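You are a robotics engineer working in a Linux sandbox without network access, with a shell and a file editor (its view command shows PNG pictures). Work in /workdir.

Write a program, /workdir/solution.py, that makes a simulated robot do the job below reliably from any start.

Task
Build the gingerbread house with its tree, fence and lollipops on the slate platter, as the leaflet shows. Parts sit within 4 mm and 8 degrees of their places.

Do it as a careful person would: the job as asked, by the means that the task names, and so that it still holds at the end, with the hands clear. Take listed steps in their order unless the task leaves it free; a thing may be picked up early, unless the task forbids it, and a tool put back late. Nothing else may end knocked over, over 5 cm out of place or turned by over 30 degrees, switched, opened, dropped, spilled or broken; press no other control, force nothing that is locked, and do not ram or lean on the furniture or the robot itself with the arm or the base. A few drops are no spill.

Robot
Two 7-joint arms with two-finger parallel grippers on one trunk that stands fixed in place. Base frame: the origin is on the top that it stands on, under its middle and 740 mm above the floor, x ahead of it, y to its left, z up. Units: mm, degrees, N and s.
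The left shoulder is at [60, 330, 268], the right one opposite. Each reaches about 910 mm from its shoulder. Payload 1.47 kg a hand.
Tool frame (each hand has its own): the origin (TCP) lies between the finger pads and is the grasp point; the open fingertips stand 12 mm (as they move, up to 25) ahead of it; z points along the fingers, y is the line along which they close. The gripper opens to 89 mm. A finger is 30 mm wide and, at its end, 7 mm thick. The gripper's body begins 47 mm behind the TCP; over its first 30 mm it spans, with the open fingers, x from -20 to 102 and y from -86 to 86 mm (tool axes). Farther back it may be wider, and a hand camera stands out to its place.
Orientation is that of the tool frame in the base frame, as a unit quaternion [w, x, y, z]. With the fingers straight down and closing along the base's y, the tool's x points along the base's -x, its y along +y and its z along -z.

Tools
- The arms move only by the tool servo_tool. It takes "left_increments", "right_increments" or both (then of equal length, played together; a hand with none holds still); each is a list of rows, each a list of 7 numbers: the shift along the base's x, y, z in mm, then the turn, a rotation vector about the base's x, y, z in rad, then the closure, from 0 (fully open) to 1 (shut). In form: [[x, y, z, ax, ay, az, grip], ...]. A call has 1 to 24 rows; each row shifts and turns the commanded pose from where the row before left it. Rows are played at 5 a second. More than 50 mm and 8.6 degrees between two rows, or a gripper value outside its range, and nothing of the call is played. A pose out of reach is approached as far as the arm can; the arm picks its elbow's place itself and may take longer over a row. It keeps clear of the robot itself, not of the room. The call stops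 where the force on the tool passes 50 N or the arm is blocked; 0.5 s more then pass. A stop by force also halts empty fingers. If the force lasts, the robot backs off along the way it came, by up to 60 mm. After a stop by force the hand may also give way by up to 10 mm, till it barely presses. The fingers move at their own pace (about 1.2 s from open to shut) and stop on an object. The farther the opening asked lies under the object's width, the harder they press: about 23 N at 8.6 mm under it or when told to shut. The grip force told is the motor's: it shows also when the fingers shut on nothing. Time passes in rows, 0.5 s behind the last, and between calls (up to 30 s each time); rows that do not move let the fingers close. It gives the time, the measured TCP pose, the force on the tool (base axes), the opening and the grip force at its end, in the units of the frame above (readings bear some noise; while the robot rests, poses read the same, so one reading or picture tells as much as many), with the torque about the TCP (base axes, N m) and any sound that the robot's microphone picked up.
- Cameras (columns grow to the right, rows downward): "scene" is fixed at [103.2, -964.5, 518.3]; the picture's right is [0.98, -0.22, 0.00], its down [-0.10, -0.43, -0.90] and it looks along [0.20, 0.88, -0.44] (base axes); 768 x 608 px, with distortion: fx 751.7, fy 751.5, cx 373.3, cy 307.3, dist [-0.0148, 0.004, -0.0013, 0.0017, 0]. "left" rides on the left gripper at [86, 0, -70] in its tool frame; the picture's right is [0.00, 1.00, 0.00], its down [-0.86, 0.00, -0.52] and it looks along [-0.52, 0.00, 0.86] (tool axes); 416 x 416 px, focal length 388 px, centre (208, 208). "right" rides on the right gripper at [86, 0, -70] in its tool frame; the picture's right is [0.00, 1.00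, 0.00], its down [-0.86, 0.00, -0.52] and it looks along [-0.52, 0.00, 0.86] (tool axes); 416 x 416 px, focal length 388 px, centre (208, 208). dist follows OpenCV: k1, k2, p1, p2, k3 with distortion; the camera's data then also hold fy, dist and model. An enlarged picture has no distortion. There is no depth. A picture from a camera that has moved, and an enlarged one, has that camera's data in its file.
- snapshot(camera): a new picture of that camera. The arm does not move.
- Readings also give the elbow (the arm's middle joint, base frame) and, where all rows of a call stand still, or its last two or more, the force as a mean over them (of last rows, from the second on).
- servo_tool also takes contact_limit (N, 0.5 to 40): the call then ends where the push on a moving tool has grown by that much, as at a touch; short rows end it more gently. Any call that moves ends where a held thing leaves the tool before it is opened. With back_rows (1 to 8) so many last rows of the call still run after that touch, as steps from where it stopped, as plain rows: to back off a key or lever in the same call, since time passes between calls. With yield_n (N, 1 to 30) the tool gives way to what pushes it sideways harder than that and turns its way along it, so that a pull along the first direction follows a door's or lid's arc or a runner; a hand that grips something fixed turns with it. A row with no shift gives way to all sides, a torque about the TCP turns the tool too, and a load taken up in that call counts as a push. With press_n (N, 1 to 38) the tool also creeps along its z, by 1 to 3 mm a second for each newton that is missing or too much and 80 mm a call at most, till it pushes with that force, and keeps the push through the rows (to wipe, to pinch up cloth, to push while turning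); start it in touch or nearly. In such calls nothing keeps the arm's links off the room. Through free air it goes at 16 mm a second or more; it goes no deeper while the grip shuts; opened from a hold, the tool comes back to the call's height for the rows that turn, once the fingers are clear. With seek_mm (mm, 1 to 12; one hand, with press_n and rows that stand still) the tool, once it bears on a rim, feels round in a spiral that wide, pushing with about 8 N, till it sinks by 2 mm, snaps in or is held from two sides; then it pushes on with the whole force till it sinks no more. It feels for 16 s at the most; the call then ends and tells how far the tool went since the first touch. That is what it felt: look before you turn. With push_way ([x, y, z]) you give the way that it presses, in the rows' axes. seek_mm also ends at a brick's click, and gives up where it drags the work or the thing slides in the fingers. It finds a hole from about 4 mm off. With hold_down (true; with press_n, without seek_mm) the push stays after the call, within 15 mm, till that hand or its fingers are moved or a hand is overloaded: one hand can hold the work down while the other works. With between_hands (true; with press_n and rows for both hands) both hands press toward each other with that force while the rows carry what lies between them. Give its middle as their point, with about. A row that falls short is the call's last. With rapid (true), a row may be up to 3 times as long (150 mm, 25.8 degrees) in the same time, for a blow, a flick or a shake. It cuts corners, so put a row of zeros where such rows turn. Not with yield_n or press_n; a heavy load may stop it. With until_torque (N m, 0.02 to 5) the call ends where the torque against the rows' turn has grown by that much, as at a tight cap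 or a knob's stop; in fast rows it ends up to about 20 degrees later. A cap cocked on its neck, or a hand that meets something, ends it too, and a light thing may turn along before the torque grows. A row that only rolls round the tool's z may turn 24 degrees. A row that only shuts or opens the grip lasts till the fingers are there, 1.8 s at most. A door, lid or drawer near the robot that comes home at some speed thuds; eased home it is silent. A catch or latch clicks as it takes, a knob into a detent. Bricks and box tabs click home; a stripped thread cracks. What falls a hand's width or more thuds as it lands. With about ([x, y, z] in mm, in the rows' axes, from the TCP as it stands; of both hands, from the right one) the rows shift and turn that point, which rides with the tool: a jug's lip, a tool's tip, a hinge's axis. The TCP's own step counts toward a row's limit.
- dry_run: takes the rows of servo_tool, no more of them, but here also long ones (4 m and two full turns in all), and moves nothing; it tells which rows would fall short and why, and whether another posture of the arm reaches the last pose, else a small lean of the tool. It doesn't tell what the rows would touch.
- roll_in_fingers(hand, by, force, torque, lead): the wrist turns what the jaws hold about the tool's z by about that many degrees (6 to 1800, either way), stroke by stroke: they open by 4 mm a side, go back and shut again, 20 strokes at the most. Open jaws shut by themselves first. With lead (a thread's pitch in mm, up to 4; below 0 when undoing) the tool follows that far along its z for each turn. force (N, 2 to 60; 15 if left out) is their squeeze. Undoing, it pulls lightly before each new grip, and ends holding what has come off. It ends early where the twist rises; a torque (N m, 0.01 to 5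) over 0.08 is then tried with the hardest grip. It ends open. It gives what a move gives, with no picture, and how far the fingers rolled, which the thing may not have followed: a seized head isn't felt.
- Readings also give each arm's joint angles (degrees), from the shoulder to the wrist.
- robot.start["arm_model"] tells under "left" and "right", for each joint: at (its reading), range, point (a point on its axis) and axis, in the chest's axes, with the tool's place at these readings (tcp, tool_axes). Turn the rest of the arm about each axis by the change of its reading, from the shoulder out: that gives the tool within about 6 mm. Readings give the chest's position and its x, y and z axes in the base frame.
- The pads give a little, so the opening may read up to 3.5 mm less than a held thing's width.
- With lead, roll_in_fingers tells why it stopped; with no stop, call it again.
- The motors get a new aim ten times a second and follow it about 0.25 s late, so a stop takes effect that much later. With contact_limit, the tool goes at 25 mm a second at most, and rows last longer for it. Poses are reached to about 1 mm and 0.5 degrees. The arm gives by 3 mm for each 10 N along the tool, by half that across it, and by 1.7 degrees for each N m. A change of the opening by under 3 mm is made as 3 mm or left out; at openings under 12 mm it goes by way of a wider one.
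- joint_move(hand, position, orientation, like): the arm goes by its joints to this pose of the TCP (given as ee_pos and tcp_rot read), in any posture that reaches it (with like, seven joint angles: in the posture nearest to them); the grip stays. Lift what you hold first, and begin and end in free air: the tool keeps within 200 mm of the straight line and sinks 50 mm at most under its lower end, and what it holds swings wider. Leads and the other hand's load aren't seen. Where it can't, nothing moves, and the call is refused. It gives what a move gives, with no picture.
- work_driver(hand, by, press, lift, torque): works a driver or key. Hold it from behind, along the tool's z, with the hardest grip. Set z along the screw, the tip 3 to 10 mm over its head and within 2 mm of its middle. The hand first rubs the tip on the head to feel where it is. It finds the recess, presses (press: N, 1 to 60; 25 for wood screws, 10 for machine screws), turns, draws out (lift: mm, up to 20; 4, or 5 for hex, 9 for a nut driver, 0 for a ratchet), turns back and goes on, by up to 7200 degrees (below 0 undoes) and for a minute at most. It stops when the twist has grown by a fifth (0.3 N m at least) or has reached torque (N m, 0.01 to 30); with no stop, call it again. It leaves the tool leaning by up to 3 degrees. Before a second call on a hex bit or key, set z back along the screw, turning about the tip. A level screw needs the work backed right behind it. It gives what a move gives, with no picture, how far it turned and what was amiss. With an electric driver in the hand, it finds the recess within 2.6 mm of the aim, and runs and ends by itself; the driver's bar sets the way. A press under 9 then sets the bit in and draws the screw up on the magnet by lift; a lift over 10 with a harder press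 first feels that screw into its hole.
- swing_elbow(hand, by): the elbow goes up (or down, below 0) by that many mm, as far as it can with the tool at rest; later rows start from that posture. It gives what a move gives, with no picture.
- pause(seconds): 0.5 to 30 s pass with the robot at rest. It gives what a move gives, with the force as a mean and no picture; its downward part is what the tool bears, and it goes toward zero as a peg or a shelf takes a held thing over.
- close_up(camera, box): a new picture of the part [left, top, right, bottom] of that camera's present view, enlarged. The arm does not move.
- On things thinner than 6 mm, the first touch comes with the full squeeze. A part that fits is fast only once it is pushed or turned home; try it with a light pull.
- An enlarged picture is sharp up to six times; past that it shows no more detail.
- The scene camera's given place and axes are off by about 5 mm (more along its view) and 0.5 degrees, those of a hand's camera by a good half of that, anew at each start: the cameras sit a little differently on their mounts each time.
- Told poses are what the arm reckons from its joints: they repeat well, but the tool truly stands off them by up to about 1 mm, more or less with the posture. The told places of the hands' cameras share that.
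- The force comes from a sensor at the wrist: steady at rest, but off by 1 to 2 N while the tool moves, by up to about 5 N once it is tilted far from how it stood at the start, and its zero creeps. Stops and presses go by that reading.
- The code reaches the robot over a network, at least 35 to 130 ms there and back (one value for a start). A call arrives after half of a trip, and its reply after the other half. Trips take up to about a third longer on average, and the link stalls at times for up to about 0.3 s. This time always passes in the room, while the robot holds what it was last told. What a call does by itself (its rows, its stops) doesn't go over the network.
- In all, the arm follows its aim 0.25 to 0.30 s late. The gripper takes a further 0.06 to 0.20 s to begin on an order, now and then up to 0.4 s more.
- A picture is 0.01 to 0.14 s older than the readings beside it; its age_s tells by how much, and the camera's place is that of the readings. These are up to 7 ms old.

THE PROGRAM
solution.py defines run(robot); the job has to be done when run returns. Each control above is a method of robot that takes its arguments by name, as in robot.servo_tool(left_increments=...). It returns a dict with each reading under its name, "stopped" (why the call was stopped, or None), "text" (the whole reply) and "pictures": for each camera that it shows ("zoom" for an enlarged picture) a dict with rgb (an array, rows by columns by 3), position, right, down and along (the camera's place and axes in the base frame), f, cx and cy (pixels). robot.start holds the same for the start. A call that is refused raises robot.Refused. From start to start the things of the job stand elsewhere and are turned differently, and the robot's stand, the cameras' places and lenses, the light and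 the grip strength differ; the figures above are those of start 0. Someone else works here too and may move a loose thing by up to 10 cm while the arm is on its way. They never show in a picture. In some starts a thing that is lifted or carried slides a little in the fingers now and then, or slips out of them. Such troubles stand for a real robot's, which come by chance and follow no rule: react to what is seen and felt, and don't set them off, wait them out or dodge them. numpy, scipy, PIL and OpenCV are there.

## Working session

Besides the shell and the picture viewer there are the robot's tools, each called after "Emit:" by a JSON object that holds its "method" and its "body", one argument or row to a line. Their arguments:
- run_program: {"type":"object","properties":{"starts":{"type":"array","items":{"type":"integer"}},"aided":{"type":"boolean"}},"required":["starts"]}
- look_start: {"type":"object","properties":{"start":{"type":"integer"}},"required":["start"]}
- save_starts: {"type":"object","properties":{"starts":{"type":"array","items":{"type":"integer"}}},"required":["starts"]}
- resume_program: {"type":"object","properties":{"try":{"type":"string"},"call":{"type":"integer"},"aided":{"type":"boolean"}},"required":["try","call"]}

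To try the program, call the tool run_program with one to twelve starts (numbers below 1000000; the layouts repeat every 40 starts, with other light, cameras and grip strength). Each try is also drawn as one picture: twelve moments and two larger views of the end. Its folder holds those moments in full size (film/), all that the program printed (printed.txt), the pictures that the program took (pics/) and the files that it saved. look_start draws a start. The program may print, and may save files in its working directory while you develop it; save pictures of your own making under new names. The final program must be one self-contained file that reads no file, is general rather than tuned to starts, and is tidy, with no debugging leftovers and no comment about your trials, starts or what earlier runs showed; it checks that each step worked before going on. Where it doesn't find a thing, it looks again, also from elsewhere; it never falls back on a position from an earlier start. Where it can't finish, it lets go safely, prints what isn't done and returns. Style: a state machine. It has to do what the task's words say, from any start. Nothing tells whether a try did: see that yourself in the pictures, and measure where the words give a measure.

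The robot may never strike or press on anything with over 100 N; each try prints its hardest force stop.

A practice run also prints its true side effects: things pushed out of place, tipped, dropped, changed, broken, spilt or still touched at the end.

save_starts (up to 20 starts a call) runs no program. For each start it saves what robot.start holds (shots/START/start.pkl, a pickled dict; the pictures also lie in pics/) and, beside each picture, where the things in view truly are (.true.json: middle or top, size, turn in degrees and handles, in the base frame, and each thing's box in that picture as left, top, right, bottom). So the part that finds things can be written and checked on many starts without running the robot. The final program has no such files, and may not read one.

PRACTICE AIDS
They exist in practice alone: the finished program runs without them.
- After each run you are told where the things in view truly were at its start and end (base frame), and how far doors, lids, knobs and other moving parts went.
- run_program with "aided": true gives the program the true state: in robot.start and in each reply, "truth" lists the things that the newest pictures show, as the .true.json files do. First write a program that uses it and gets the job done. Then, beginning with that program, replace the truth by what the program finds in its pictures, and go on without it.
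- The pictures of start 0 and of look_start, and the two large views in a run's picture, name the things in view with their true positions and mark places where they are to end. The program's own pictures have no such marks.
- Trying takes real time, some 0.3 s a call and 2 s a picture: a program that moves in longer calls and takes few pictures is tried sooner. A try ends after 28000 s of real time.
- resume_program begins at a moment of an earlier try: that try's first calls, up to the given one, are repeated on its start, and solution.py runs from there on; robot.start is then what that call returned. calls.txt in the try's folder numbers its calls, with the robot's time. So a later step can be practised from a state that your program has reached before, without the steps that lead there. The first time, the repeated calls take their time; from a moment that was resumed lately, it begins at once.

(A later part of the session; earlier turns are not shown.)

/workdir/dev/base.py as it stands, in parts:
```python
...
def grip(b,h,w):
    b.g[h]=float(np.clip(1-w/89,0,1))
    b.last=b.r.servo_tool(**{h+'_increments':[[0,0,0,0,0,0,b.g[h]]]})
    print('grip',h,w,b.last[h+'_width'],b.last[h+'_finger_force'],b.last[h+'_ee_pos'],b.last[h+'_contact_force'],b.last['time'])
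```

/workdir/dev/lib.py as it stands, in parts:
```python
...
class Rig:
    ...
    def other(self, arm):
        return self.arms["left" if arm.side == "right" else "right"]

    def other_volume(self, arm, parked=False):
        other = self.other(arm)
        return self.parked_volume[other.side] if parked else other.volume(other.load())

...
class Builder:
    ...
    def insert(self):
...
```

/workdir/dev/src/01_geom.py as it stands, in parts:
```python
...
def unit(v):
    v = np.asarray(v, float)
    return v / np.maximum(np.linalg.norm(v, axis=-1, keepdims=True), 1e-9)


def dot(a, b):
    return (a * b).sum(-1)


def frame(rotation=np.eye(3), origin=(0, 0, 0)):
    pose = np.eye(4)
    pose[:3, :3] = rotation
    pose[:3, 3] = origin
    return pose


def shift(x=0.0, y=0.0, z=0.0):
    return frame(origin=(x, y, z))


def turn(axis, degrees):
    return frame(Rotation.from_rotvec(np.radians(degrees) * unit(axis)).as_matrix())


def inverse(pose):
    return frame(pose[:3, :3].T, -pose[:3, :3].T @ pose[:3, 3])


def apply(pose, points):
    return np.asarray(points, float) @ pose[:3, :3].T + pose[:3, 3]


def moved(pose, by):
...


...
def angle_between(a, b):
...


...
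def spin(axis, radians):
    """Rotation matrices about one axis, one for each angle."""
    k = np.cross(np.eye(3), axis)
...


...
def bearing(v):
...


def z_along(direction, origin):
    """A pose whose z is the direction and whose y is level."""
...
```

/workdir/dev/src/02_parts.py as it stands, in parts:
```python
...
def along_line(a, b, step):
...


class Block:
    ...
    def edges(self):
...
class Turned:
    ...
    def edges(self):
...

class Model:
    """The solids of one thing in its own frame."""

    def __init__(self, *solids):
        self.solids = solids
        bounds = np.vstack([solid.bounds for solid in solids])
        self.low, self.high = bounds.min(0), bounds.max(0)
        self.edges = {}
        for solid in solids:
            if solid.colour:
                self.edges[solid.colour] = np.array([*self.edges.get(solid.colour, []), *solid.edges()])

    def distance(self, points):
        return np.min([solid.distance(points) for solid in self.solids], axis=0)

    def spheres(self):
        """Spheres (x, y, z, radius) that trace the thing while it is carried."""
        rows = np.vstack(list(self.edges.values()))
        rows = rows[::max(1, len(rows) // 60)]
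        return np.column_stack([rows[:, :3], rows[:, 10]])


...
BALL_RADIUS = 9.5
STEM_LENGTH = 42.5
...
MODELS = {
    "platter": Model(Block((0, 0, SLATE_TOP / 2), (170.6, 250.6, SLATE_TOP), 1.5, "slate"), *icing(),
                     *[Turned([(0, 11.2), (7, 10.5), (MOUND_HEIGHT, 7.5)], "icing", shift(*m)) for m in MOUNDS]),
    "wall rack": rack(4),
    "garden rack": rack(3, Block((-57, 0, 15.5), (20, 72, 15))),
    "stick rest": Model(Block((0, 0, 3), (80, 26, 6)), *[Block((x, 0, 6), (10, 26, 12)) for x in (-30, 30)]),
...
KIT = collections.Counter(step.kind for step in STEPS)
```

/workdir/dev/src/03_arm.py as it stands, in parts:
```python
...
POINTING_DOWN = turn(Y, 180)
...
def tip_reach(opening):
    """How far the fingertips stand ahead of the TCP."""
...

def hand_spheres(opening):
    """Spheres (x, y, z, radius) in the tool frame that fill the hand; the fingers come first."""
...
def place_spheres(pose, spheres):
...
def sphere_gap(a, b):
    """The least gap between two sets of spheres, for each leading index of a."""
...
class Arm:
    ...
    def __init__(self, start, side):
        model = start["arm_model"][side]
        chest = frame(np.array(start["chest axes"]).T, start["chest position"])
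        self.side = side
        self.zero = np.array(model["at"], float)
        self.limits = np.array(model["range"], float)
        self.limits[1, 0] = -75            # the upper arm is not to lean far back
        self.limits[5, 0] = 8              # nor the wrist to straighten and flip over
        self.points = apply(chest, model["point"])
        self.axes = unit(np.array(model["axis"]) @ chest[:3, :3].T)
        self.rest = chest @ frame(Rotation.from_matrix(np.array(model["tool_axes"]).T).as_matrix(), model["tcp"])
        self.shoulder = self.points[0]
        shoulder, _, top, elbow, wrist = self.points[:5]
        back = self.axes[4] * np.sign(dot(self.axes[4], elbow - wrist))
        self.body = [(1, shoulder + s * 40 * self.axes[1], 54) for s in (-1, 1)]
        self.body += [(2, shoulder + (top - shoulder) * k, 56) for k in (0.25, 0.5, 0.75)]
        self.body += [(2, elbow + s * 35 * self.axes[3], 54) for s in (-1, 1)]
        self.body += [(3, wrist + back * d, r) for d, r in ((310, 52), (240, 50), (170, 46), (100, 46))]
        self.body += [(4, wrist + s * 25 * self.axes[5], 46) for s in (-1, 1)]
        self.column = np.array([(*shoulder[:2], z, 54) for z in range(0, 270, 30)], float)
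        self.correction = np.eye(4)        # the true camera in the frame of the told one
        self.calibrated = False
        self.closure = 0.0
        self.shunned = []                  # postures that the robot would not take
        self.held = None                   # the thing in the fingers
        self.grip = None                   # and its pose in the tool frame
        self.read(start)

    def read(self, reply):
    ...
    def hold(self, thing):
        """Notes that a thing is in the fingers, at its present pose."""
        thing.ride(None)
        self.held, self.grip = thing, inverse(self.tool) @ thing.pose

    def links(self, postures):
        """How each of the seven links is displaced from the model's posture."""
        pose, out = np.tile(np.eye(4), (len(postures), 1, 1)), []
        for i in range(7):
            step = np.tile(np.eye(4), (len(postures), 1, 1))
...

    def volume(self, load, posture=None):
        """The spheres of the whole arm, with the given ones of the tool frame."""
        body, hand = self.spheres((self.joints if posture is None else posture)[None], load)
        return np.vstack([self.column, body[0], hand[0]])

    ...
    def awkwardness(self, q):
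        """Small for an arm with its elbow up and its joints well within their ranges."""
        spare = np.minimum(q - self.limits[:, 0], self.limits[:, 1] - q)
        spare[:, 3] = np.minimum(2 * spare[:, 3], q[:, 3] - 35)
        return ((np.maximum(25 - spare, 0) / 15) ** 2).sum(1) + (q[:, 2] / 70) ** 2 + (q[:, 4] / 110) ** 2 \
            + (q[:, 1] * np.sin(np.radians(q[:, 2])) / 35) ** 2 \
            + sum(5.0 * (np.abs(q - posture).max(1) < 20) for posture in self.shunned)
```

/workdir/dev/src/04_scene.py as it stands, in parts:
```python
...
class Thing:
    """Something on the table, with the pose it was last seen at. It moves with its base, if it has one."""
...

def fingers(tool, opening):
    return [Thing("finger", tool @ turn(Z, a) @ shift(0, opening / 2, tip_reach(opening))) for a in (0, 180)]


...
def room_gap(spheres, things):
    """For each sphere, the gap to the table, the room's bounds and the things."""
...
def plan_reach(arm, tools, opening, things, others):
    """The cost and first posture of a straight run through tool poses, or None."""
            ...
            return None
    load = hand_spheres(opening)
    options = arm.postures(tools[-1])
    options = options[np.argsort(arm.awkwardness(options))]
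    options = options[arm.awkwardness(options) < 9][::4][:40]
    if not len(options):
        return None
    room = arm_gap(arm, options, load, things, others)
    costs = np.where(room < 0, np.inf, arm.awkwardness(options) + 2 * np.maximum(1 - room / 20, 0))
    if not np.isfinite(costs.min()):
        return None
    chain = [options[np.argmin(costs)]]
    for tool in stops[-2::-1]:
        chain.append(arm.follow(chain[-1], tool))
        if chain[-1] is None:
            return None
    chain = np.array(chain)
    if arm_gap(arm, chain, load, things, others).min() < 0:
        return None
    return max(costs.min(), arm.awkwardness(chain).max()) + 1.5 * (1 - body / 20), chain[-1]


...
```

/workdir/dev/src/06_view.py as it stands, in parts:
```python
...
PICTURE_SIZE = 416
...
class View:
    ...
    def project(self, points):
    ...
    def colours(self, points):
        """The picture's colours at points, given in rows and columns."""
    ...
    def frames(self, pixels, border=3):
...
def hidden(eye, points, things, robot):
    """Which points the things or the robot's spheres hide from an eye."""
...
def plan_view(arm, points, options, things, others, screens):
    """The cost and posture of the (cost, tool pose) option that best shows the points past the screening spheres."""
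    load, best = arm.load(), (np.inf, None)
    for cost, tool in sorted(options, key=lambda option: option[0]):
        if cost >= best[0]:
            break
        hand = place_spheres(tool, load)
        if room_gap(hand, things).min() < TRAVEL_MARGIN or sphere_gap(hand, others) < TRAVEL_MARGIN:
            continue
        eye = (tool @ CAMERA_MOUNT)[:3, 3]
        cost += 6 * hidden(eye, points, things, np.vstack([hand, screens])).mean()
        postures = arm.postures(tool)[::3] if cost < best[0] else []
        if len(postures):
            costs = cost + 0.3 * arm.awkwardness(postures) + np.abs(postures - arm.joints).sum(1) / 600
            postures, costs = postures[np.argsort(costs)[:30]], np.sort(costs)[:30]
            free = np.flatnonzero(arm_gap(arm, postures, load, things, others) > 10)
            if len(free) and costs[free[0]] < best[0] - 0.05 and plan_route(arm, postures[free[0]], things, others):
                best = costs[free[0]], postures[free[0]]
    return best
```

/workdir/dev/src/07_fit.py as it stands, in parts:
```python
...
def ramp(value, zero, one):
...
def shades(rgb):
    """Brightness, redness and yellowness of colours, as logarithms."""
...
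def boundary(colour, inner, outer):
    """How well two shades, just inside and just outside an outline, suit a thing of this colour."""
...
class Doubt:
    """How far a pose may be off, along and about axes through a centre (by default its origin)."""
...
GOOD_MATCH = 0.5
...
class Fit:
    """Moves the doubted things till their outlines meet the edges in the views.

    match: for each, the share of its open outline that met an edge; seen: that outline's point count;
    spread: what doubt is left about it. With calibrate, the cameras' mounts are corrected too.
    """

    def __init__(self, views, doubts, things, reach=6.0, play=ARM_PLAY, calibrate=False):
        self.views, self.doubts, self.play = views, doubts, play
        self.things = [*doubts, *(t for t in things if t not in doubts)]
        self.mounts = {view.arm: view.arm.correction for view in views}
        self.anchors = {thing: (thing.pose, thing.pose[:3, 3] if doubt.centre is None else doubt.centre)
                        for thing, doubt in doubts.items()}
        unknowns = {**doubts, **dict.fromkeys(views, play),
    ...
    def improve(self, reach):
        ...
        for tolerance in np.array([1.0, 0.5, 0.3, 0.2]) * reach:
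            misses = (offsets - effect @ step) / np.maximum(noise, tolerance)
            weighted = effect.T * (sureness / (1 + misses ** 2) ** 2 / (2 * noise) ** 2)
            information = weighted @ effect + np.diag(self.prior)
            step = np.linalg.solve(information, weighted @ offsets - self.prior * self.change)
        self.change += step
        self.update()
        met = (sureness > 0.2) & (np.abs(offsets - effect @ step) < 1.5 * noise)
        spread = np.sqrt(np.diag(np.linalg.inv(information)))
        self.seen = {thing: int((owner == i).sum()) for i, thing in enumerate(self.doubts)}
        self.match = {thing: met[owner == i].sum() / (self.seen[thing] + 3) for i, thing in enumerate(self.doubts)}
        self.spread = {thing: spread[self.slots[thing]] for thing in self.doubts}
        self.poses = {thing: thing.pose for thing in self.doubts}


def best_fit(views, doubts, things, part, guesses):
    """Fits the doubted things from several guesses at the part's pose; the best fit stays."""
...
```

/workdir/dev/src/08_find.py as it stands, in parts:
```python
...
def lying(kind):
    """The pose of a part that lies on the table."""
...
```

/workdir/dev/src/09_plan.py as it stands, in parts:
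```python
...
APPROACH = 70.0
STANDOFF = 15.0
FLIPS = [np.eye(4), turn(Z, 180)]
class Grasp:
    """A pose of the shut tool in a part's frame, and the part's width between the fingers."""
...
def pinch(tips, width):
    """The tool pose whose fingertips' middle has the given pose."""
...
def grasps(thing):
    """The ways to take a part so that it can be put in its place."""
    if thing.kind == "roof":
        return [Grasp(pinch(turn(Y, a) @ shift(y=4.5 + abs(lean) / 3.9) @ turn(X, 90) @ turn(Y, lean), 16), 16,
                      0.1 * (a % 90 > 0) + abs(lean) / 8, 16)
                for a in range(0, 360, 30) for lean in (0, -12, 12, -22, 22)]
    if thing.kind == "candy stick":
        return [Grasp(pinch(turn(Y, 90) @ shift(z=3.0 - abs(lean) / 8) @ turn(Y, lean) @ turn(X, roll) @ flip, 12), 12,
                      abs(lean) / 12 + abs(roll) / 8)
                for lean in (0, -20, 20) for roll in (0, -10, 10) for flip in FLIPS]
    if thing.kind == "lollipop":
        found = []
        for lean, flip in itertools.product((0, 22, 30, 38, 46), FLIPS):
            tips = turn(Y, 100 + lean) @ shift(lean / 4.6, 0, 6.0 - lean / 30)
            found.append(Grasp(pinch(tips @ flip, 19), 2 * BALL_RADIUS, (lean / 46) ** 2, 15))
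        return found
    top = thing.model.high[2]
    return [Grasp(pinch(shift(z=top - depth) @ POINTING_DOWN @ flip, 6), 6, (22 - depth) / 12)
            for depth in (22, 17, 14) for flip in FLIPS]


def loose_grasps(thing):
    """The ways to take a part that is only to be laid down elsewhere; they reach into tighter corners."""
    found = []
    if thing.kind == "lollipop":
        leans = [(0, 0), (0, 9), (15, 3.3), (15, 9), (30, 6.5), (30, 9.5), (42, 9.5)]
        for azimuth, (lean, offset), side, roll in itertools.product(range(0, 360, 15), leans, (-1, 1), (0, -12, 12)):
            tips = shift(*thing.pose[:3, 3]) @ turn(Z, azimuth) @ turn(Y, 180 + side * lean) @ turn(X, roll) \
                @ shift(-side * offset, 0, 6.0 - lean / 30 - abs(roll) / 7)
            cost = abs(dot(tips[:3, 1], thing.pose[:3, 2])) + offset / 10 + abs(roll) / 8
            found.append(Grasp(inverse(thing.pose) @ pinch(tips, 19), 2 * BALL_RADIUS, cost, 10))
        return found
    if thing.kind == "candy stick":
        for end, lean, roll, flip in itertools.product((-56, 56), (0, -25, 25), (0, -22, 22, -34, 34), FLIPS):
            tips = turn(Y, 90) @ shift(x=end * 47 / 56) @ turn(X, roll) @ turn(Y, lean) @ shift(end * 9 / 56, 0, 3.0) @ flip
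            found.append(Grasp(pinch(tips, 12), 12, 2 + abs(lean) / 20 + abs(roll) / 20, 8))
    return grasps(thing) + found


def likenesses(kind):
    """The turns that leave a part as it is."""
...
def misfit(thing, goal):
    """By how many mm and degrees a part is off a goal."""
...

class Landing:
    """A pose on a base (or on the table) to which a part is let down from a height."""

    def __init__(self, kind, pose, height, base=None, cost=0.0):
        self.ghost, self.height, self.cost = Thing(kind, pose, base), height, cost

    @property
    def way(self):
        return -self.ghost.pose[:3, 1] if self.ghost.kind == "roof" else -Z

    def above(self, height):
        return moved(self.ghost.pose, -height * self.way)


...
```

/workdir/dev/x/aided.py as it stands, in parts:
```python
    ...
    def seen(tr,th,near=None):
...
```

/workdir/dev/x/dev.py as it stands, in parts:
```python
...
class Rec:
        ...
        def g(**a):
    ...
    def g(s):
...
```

View /workdir/dev/m1.png

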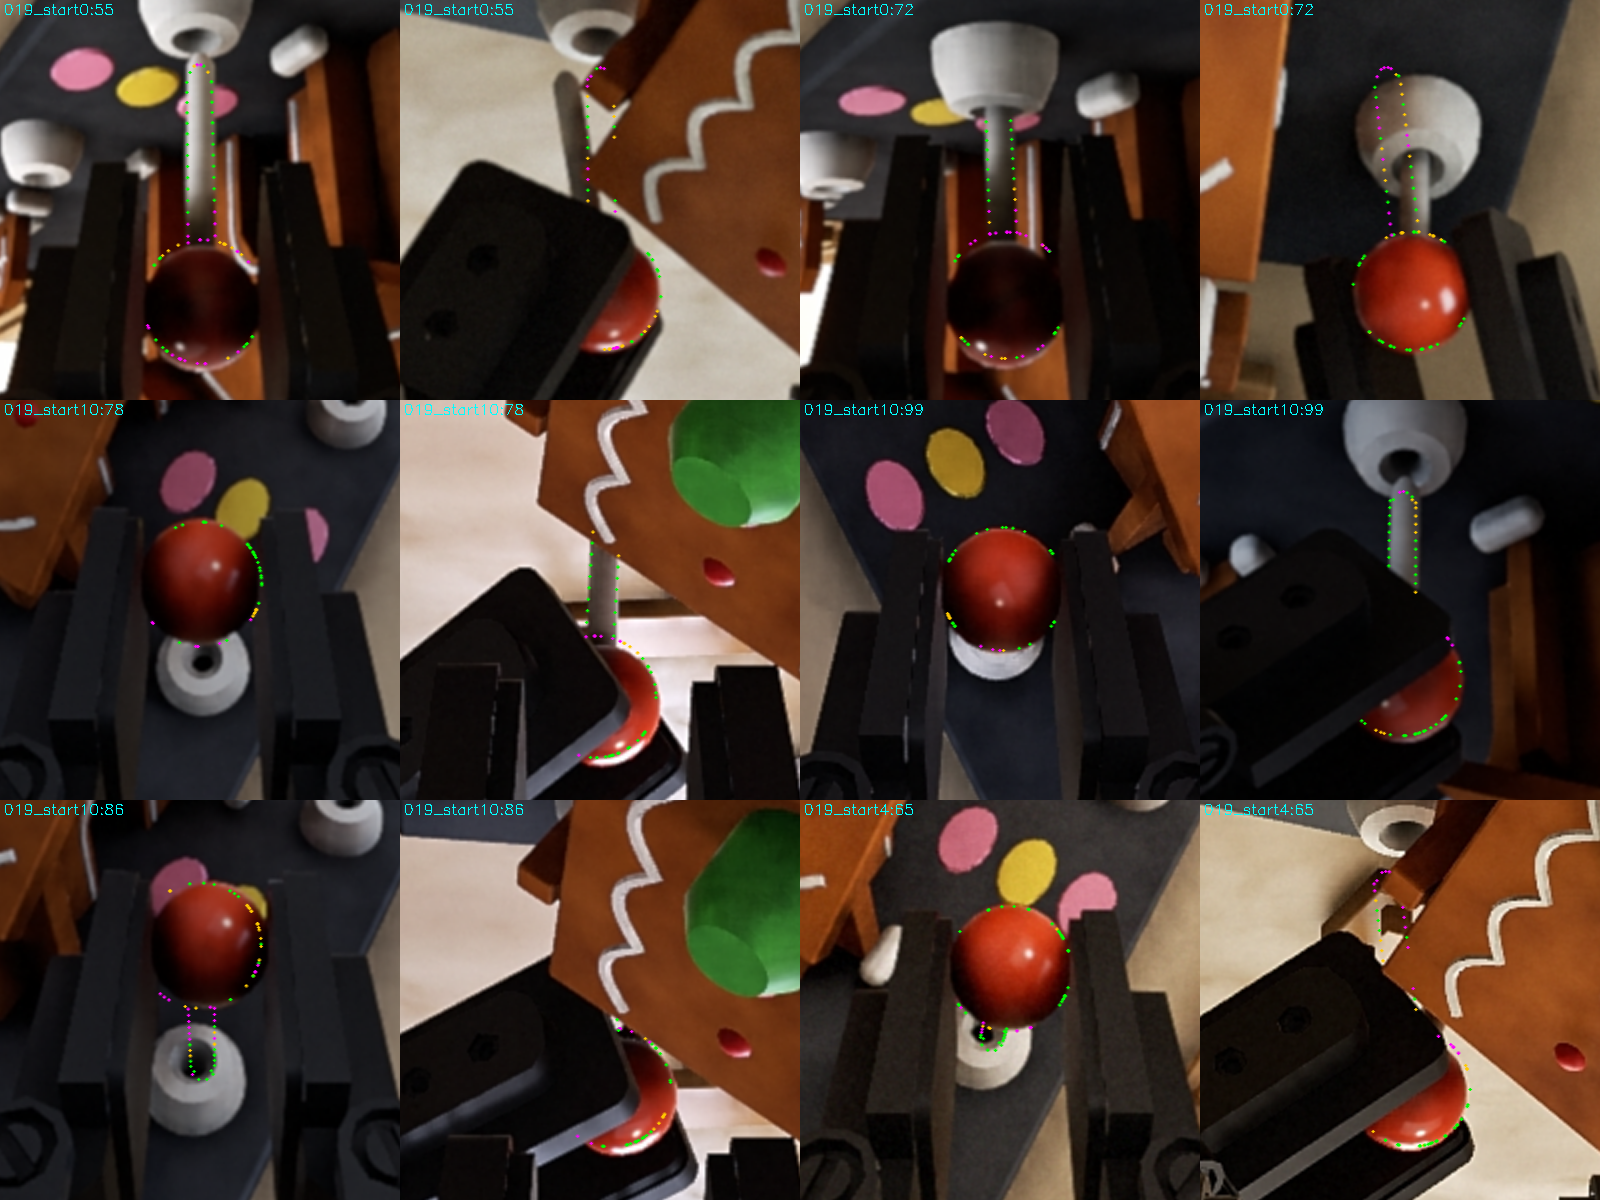

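```bash
cd /workdir/dev; python3 - <<'E'
def sub(f,a,b):
    s=open(f).read(); assert s.count(a)==1,(f,a,s.count(a)); open(f,'w').write(s.replace(a,b))
def cut(f,a,b,new):
    s=open(f).read(); i=s.index(a); j=s.index(b,i) if b else len(s); open(f,'w').write(s[:i]+new+s[j:])

# ---- parts
f='src/01_geom.py'
f='src/02_parts.py' if 'class Model' in open('src/02_parts.py').read() else f
sub(f,'''    def spheres(self):
''','''    def filling(self, colour, count):
        """Points spread through the solids of one colour."""
        points = np.random.default_rng(0).uniform(self.low, self.high, (12 * count, 3))
        inside = np.min([solid.distance(points) for solid in self.solids if solid.colour == colour], axis=0) < 0
        return points[inside][:count]

    def spheres(self):
''')

# ---- arm
f='src/03_arm.py'
sub(f,'''            + (q[:, 1] * np.sin(np.radians(q[:, 2])) / 35) ** 2 \\
            + sum(5.0 * (np.abs(q - posture).max(1) < 20) for posture in self.shunned)
''','''            + (q[:, 1] * np.sin(np.radians(q[:, 2])) / 35) ** 2

    def reluctance(self, q):
        """The cost of postures: their awkwardness, and more near those that led to trouble."""
        return self.awkwardness(q) + sum(4.0 * (np.abs(q - posture).max(1) < 12) for posture in self.shunned)
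''')
sub(f,"# postures that the robot would not take","# postures that led to trouble")
sub(f,'''    def volume(self, load, posture=None):
''','''    def volume(self, load=np.zeros((0, 4)), posture=None):
''')
sub(f,'''        self.held, self.grip = thing, inverse(self.tool) @ thing.pose
''','''        self.held, self.grip = thing, inverse(self.tool) @ thing.pose

    def pads(self):
        """The tool's axes between the ends of the finger pads."""
        return self.tool @ shift(z=tip_reach(self.opening) - 8)
''')
f='src/04_scene.py'
sub(f,"arm.awkwardness(options) + 2 *","arm.reluctance(options) + 2 *")
sub(f,"arm.awkwardness(chain).max())","arm.reluctance(chain).max())")
sub(f,'''def fingers(tool, opening):''','''def covered(part, things):
    """Whether another part of the kit lies on a part, so that it can't be lifted."""
    points = apply(part.pose, np.vstack(list(part.model.edges.values()))[:, :3])
    path = np.vstack([points + height * Z for height in (4, 7, 12)])
    return any(thing.distance(path).min() < -1.5 for thing in things if thing.step and thing is not part)


def fingers(tool, opening):''')
sub(f,'"""Whether another part of the kit lies on a part, so that it can\'t be lifted."""','"""Whether a part that is in its place rests on this one."""')
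sub('src/06_view.py',"0.3 * arm.awkwardness(postures)","0.3 * arm.reluctance(postures)")

# ---- fit
f='src/07_fit.py'
sub(f,'''        spread = np.sqrt(np.diag(np.linalg.inv(information)))
''','')
sub(f,'''        self.spread = {thing: spread[self.slots[thing]] for thing in self.doubts}
''','')
sub(f,'''    match: for each, the share of its open outline that met an edge; seen: that outline's point count;
    spread: what doubt is left about it. With calibrate, the cameras' mounts are corrected too.
''','''    match: for each, the share of its open outline that met an edge; seen: that outline's point count.
    With calibrate, the cameras' mounts are corrected too.
''')
open(f,'a').write('''

def aim_stem(views, lollipop, ways, things):
    """Turns a lollipop about its ball till its stem lies the likeliest of the ways.

    Tells how many mm more of the stem the views show that way than any clearly different way.
    """
    ball, others = lollipop.pose[:3, 3], [thing for thing in things if thing is not lollipop]
    stems = ball + ways[:, None] * np.arange(BALL_RADIUS + 2, STEM_LENGTH - 1)[:, None]
    shown = np.zeros(len(ways))
    for view in views:
        eye = view.pose[:3, 3]
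        across = unit(np.cross(ways, eye - ball))[:, None]
        flanks = [boundary("white", *(shades(view.colours(stems + side * out * across)) for out in (1.2, 3.3)))
                  for side in (-1, 1)]
        screens = np.vstack([view.robot, (*ball, BALL_RADIUS)])
        clear = ~hidden(eye, stems.reshape(-1, 3), others + view.fingers, screens).reshape(len(ways), -1)
        foreshortening = np.linalg.norm(np.cross(ways, unit(eye - ball)), axis=1)
        shown += foreshortening * (clear * view.frames(view.project(stems)) * (np.minimum(*flanks) - 0.15)).sum(1)
    best = ways[np.argmax(shown)]
    lollipop.pose = z_along(-best, ball)
    return shown.max() - shown[angle_between(ways, best) > 8].max(initial=0)


def fit_held(views, arm, doubts, things):
    """Fits what a hand holds, which may have slid and swung between the pads. Tells whether that is sure."""
    part, pads = arm.held, arm.pads()
    axes, centre = pads[:3, :3], pads[:3, 3]
    slips = [np.eye(4), turn(Y, -10), turn(Y, 10), shift(z=7), shift(-7), shift(7)]
    if part.kind != "lollipop":
        slips += [turn(Y, side * swing) for swing in (20, 32, 45, 60) for side in (-1, 1)]
    fit = best_fit(views, {**doubts, part: Doubt((3, 1, 4), (2, 5, 3), axes, centre)}, things, part,
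                   [pads @ slip @ inverse(pads) @ part.pose for slip in slips])
    if part.kind == "lollipop":
        stem = -arm.grip[:3, 2] * (X + Z)
        ways = [axes @ turn(Y, swing)[:3, :3] @ unit(stem + side * Y)
                for swing in range(-45, 46) for side in np.linspace(-0.1, 0.1, 7)]
        if aim_stem(views, part, np.array(ways), things) < 3:
            return False
        fit = Fit(views, {**doubts, part: Doubt(0.7, 0.7)}, things, 1.5)
    return min(fit.match.values()) > GOOD_MATCH
''')

# ---- find
f='src/08_find.py'
open(f,'a').write('''

# ----------------------------------------------------------------------------- finding fallen parts


class Stains:
    """Where the views show a part's colour that no known thing accounts for."""

    CELL = 4

    def __init__(self, views, kind, known):
        self.views, self.maps = views, []
        self.colour = "biscuit" if "biscuit" in MODELS[kind].edges else "candy"
        alike = [thing for thing in known if thing.kind in KIT or thing.kind == "leaflet"]
        cells = PICTURE_SIZE // self.CELL
        pixels = (np.mgrid[:cells, :cells].T.reshape(-1, 2) + 0.5) * self.CELL - 0.5
        for view in views:
            rays = apply(view.pose, 800 * np.insert((pixels - view.centre) / view.f, 2, 1, axis=1))
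            taken = hidden(view.pose[:3, 3], rays, alike + view.fingers, view.robot).reshape(cells, cells)
            taken = cv2.dilate(taken.astype(np.uint8), np.ones((3, 3)))
            taken = cv2.resize(taken, (PICTURE_SIZE, PICTURE_SIZE), interpolation=cv2.INTER_NEAREST)
            stained = boundary(self.colour, view.shades, view.table)
            stained = cv2.morphologyEx(stained.astype(np.float32), cv2.MORPH_CLOSE, np.ones((3, 3)))
            self.maps.append(cv2.GaussianBlur(np.where(taken, 0.3 * stained - 0.3, 2 * stained - 1), (0, 0), 1.0))

    def votes(self, points):
        """For each point, the mean over the views that frame it: from 1, stained, to -1, surely not."""
        total, count = np.zeros((2, *points.shape[:-1]), np.float32)
        for view, stains in zip(self.views, self.maps):
            pixels = view.project(points)
            column, row = np.moveaxis(np.clip(pixels + 0.5, 0, PICTURE_SIZE - 1).astype(int), -1, 0)
            framed = view.frames(pixels)
            total += framed * stains[row, column]
            count += framed
        return total / (count + 0.3)

    def seeds(self, region, height):
        """The points of a region, up to a height, where the part may be."""
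        grid = np.mgrid[(*(slice(low, high, 5.0) for low, high in zip(*region)), slice(4, height, 5.0))]
        points = grid.reshape(3, -1).T
        return points[self.votes(points) > 0.3]


def breed_poses(stains, model, seeds, count):
    """Distinct poses, evolved from random ones at the seeds, in which a model best fills the stains."""
    random = np.random.default_rng(0)
    body = model.filling(stains.colour, 48)
    middle = body.mean(0)

    def merit(turns, centres):
        points = (body - middle) @ turns.transpose(0, 2, 1) + centres[:, None]
        return stains.votes(points).mean(1) + 0.1 * np.minimum(points[..., 2].min(1), 0)

    size = 16000
    tilts = Rotation.from_rotvec(random.normal(size=(size, 3)) * random.choice([0.1, 0.4, 1.5], (size, 1)))
    turns = spin(Z, random.uniform(0, 2 * np.pi, size)) @ tilts.as_matrix() @ spin(X, random.choice([-1, 1], size) * np.pi / 2)
    centres = random.choice(seeds, size) - dot(turns, random.choice(body - middle, size)[:, None]) / 2
    merits = merit(turns, centres)
    for scale, kept in zip(np.geomspace(1, 0.12, 18), np.geomspace(400, 60, 18).astype(int)):
        best = np.argsort(-merits)[:kept]
        steps = scale * random.normal(size=(2, 10, kept, 3)) * np.minimum(np.arange(10), 1)[:, None, None]
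        turns = Rotation.from_rotvec(0.2 * steps[0].reshape(-1, 3)).as_matrix() @ np.tile(turns[best], (10, 1, 1))
        centres = (centres[best] + 5 * steps[1]).reshape(-1, 3)
        merits = merit(turns, centres)
        winners = merits.reshape(10, kept).argmax(0) * kept + np.arange(kept)
        turns, centres, merits = turns[winners], centres[winners], merits[winners]
    poses, clouds = [], []
    for i in np.argsort(-merits):
        pose = frame(turns[i], centres[i] - turns[i] @ middle)
        cloud = apply(pose, body)
        if len(poses) < count and all(model.distance(apply(inverse(other), cloud)).max() > 4 for other in poses):
            poses.append(pose)
    return poses


def find_fallen(views, kind, known, region):
    """A part in whatever pose it came to rest in within a region, or None."""
    stains = Stains(views, kind, known)
    seeds = stains.seeds(region, 130)
    if not len(seeds):
        return None
    best, most = None, GOOD_MATCH
    for pose in breed_poses(stains, MODELS[kind], seeds, 8):
        part = Thing(kind, pose)
        if kind == "lollipop":
            ways = unit(np.random.default_rng(0).normal(size=(3000, 3)))
            aim_stem(views, part, ways[pose[2, 3] + STEM_LENGTH * ways[:, 2] > -4], known)
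        for reach in (6.0, 3.0):
            fit = Fit(views, {part: Doubt(4, 6, centre=part.middle)}, known, reach)
        if fit.match[part] > most and fit.seen[part] > 60:
            best, most = part, fit.match[part]
    return best
''')
sub(f,"    poses, clouds = [], []\n","    poses = []\n")

# ---- plan
f='src/09_plan.py'
sub(f,'''    """The ways to take a part so that it can be put in its place."""''','''    """The usual ways to take a part so that it can be put in its place."""''')
sub(f,'''        for lean, flip in itertools.product((0, 22, 30, 38, 46), FLIPS):
            tips = turn(Y, 100 + lean) @ shift(lean / 4.6, 0, 6.0 - lean / 30)
''','''        sides = likenesses(thing.kind)[::3] if thing.pose[2, 2] > 0.5 else [np.eye(4)]
        for side, lean, flip in itertools.product(sides, (0, 22, 30, 38, 46), FLIPS):
            tips = side @ turn(Y, 100 + lean) @ shift(lean / 4.6, 0, 6.0 - lean / 30)
''')
cut(f,'''    top = thing.model.high[2]''','def loose_grasps','''    return face_grasps(thing, [0], [0], (22, 17, 14))


def face_grasps(thing, leans=range(-45, 46, 15), offsets=range(-42, 43, 14), depths=(22, 16)):
    """Grasps by a biscuit's faces, from above it or leaning in its plane, beside its middle by the offsets."""
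    body, found = thing.model.filling("biscuit", 1500), []
    area = np.prod((thing.model.high - thing.model.low)[::2]) / len(body)
    for lean, offset, depth in itertools.product(leans, offsets, depths):
        way = shift(z=thing.model.high[2] / 2) @ turn(Y, 180 + lean) @ shift(offset)
        across, _, along = apply(inverse(way), body).T
        along = along[np.abs(across) < 15]
        if len(along) and (along < along.min() + depth).sum() * area > 140:
            cost = (22 - depth) / 12 + abs(lean) / 30 + abs(offset) / 25
            found += [Grasp(pinch(way @ shift(z=along.min() + depth) @ flip, 6), 6, cost) for flip in FLIPS]
    return found


def edge_grasps(thing):
    """Grasps by opposite edges of a biscuit, from the face that is up."""
    corners = np.insert(thing.model.solids[0].outline, 1, 0, axis=1)
    rim = np.vstack([[a, *along_line(a, b, 1.0)] for a, b in zip(corners, np.roll(corners, -1, axis=0))])
    middle, found = thing.model.filling("biscuit", 500).mean(0) * Z, []
    for angle, offset in itertools.product(range(0, 360, 18), range(-60, 61, 6)):
        way = shift(*middle) @ turn(Y, angle) @ turn(X, np.copysign(90, thing.pose[2, 1])) @ shift(offset)
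        across, along, _ = apply(inverse(way), rim).T
        between, beside = np.abs(across) < 14.5, np.abs(across) < 17.5
        if between.sum() < 20:
            continue
        low, high = along[between].min(), along[between].max()
        touches = [across[between & (np.abs(along - end) < 0.4)] for end in (low, high)]
        first, last = max(map(min, touches)), min(map(max, touches))
        steepness = max(low - along[beside].min(), along[beside].max() - high)
        if 20 < high - low < 78 and last - first > -3 and steepness < 1.4:
            lever = max(first + offset, -last - offset, 0)
            for depth in (2.0, 1.0):
                tips = way @ shift(0, (low + high) / 2, depth)
                cost = lever / 15 + ramp(last - first, 12, 0) + 2 - depth
                found.append(Grasp(pinch(tips, high - low), high - low, cost, 10))
    return found


''')
sub(f,'''    """The ways to take a part that is only to be laid down elsewhere; they reach into tighter corners."""
    found = []
''','''    """The ways to take a part that is only to be handed over or laid down elsewhere."""
    found = []
    if "biscuit" in thing.model.edges:
        return edge_grasps(thing) + face_grasps(thing, range(0, 360, 30), depths=[16])
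''')
cut(f,'class Landing:',None,'''def in_place(part, goal):
    distance, angle = misfit(part, goal)
    return distance < 3.3 and angle < 7


# ----------------------------------------------------------------------------- plans

MEETING_SPOTS = list(itertools.product((250, 330, 410), (-240, -120, 0, 120), (140, 190)))


class Landing:
    """A pose on a base (or on the table) to which a part is let down from a height."""

    def __init__(self, kind, pose, height, base=None, cost=0.0):
        self.ghost, self.height, self.cost = Thing(kind, pose, base), height, cost

    @property
    def way(self):
        return -self.ghost.pose[:3, 1] if self.ghost.kind == "roof" and self.ghost.base else -Z

    def above(self, height):
        return moved(self.ghost.pose, -height * self.way)


class Transfer:
    """One arm's plan to take a part and let it down at a landing, or to hold it up for the next Transfer."""

    def __init__(self, cost, arm, part, grasp, landing, pick_posture, place_posture, then=None):
        self.cost, self.arm, self.part, self.grasp, self.landing = cost, arm, part, grasp, landing
        self.pick_posture, self.place_posture, self.then = pick_posture, place_posture, then


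def lean_cost(tool):
    lean = angle_between(tool[:3, 2], -Z)
    return (lean / 50) ** 2 if lean < 70 else np.inf


def plan_pick(rig, arm, part, grasp, things):
    """The cost of taking a part and the posture to begin at, or None."""
    if any(holder.held is part for holder in rig.arms.values()):
        return (0.0, None) if arm.held is part else None
    tool = part.pose @ grasp.tool
    return plan_reach(arm, [tool @ shift(z=-APPROACH), tool], grasp.opening, things, rig.other_volume(arm, True))


def plan_place(rig, arm, grasp, landing, things):
    """The cost of letting a part down and the posture to begin at, or None."""
    tools = [landing.above(height) @ grasp.tool for height in (landing.height + STANDOFF, 0)]
    return plan_reach(arm, tools, grasp.width + 8, things, rig.other_volume(arm, True))


def plan_transfer(rig, part, options, landings, things):
    """The cheapest Transfer of a part, with one of the grasps, to one of the landings; or None."""
    rest = [t for t in things if t is not part]
    best, limit = None, np.inf
    for grasp, arm in itertools.product(sorted(options, key=lambda g: g.cost), rig.arms.values()):
        costs = [grasp.cost + landing.cost + lean_cost(landing.ghost.pose @ grasp.tool) for landing in landings]
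        pick = min(costs, default=np.inf) < limit and plan_pick(rig, arm, part, grasp, things)
        for landing, cost in zip(landings, costs):
            place = pick and cost + pick[0] < limit and plan_place(rig, arm, grasp, landing, rest)
            if place and cost + pick[0] + place[0] < limit:
                best = Transfer(cost + pick[0] + place[0], arm, part, grasp, landing, pick[1], place[1])
                limit = best.cost - 0.05
    return best


def plan_relay(rig, part, options, spots, landings, things):
    """The cheapest Transfer of a part to a spot on the table from which it can go to a landing; or None."""
    rest, stops = [t for t in things if t is not part], []
    for spot, degrees in itertools.product(spots, range(0, 360, 60)):
        pose = shift(*spot) @ turn(Z, degrees) @ lying(part.kind)
        ghost = Thing(part.kind, pose)
        onward = plan_transfer(rig, ghost, grasps(ghost), landings, rest + [ghost])
        if onward:
            stops.append(Landing(part.kind, pose, 12, cost=onward.cost))
    return plan_transfer(rig, part, options, sorted(stops, key=lambda stop: stop.cost)[:12], things)


def plan_rest(rig, arm, spots, things):
    """The cheapest Transfer that puts what a hand holds on the table, just as it hangs; or None."""
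    hanging = POINTING_DOWN @ arm.grip
    part, hand = place_spheres(hanging, arm.held.model.spheres()), place_spheres(POINTING_DOWN, hand_spheres(arm.opening))
    low = min((part[:, 2] - part[:, 3]).min(), (hand[:, 2] - hand[:, 3]).min() - 1)
    stops = [Landing(arm.held.kind, shift(*spot, -low) @ turn(Z, degrees) @ hanging, 12)
             for spot, degrees in itertools.product(spots, range(0, 360, 60))]
    return plan_transfer(rig, arm.held, [present_grasp(arm)], stops, things)


def present_grasp(arm):
    return Grasp(inverse(arm.grip), arm.opening + 0.4)


def hands_gap(given, taken):
    """The least gap between two hands at a part, while one comes and the other goes; and before the one comes."""
    giver, taker = (np.array([place_spheres(grasp.tool @ shift(z=-back), hand_spheres(grasp.opening))
                              for back in (0, 15, 35, APPROACH)]) for grasp in (given, taken))
    coming = sphere_gap(taker, giver[0])
    return min(coming.min(), sphere_gap(giver, taker[0]).min()), coming[-1]


def plan_meeting(rig, giver, part, given, taken, things):
    """The cheapest (cost, part's pose, giver's posture, taker's posture) for a hand-over in the air, or None."""
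    taker, best = rig.other(giver), (np.inf,)
    upright = inverse(z_along(-given.tool[:3, 2] - taken.tool[:3, 2], (given.tool + taken.tool)[:3, 3] / 2))
    outward = bearing(giver.shoulder - taker.shoulder) - bearing(-(upright @ given.tool)[:3, 2])
    for spot, degrees in itertools.product(MEETING_SPOTS, (0, -35, 35)):
        pose = shift(*spot) @ turn(Z, outward + degrees) @ upright
        below = np.insert(apply(pose, part.model.spheres()[::4, :3])[:, :2], 2, 20, axis=1)
        cost = spot[2] / 100 + 2 * ramp(min(thing.distance(below).min() for thing in things), 60, 0)
        if cost > best[0] or room_gap(place_spheres(pose, part.model.spheres()), things).min() < 30:
            continue
        give, take = ([pose @ grasp.tool @ shift(z=-APPROACH), pose @ grasp.tool] for grasp in (given, taken))
        offer = plan_reach(giver, give[::-1], given.opening, things, rig.other_volume(giver, True))
        fetch = offer and cost + offer[0] < best[0] \\
            and plan_reach(taker, take, taken.opening, things, giver.volume(posture=offer[1]))
        if fetch and cost + offer[0] + fetch[0] < best[0]:
            best = cost + offer[0] + fetch[0], pose, offer[1], fetch[1]
    return best if len(best) > 1 else None


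def plan_handover(rig, part, options, landings, things):
    """The cheapest Transfer of a biscuit, with one of the grasps, to the other hand and so to a landing; or None."""
    rest, pairs = [t for t in things if t is not part], []
    for giver in rig.arms.values():
        taker = rig.other(giver)
        picks = [(grasp, plan_pick(rig, giver, part, grasp, things)) for grasp in options]
        picks = sorted([(grasp.cost + pick[0], grasp, pick[1]) for grasp, pick in picks if pick], key=lambda p: p[0])
        for taken in (grasps(part) if part.kind == "roof" else face_grasps(part, depths=[20])) if picks else []:
            fitting = []
            for cost, given, posture in picks[:40]:
                near, before = hands_gap(given, taken)
                if near > 8 and before > 48:
                    fitting.append((cost + 2 * ramp(near, 25, 8), given, posture))
            places = [(plan_place(rig, taker, taken, landing, rest), landing) for landing in landings if fitting]
            for (place, landing), (cost, given, posture) in itertools.product(places, fitting):
                if place:
                    onward = Transfer(taken.cost + place[0], taker, part, taken, landing, None, place[1])
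                    pairs.append(Transfer(cost + onward.cost, giver, part, given, None, posture, None, onward))
    for plan in sorted(pairs, key=lambda pair: pair.cost)[:25]:
        meeting = plan_meeting(rig, plan.arm, part, plan.grasp, plan.then.grasp, rest)
        if meeting:
            _, pose, plan.place_posture, plan.then.pick_posture = meeting
            plan.landing = Landing(part.kind, pose, 0)
            return plan
    return None
''')
E
```

```text
(no output)
```

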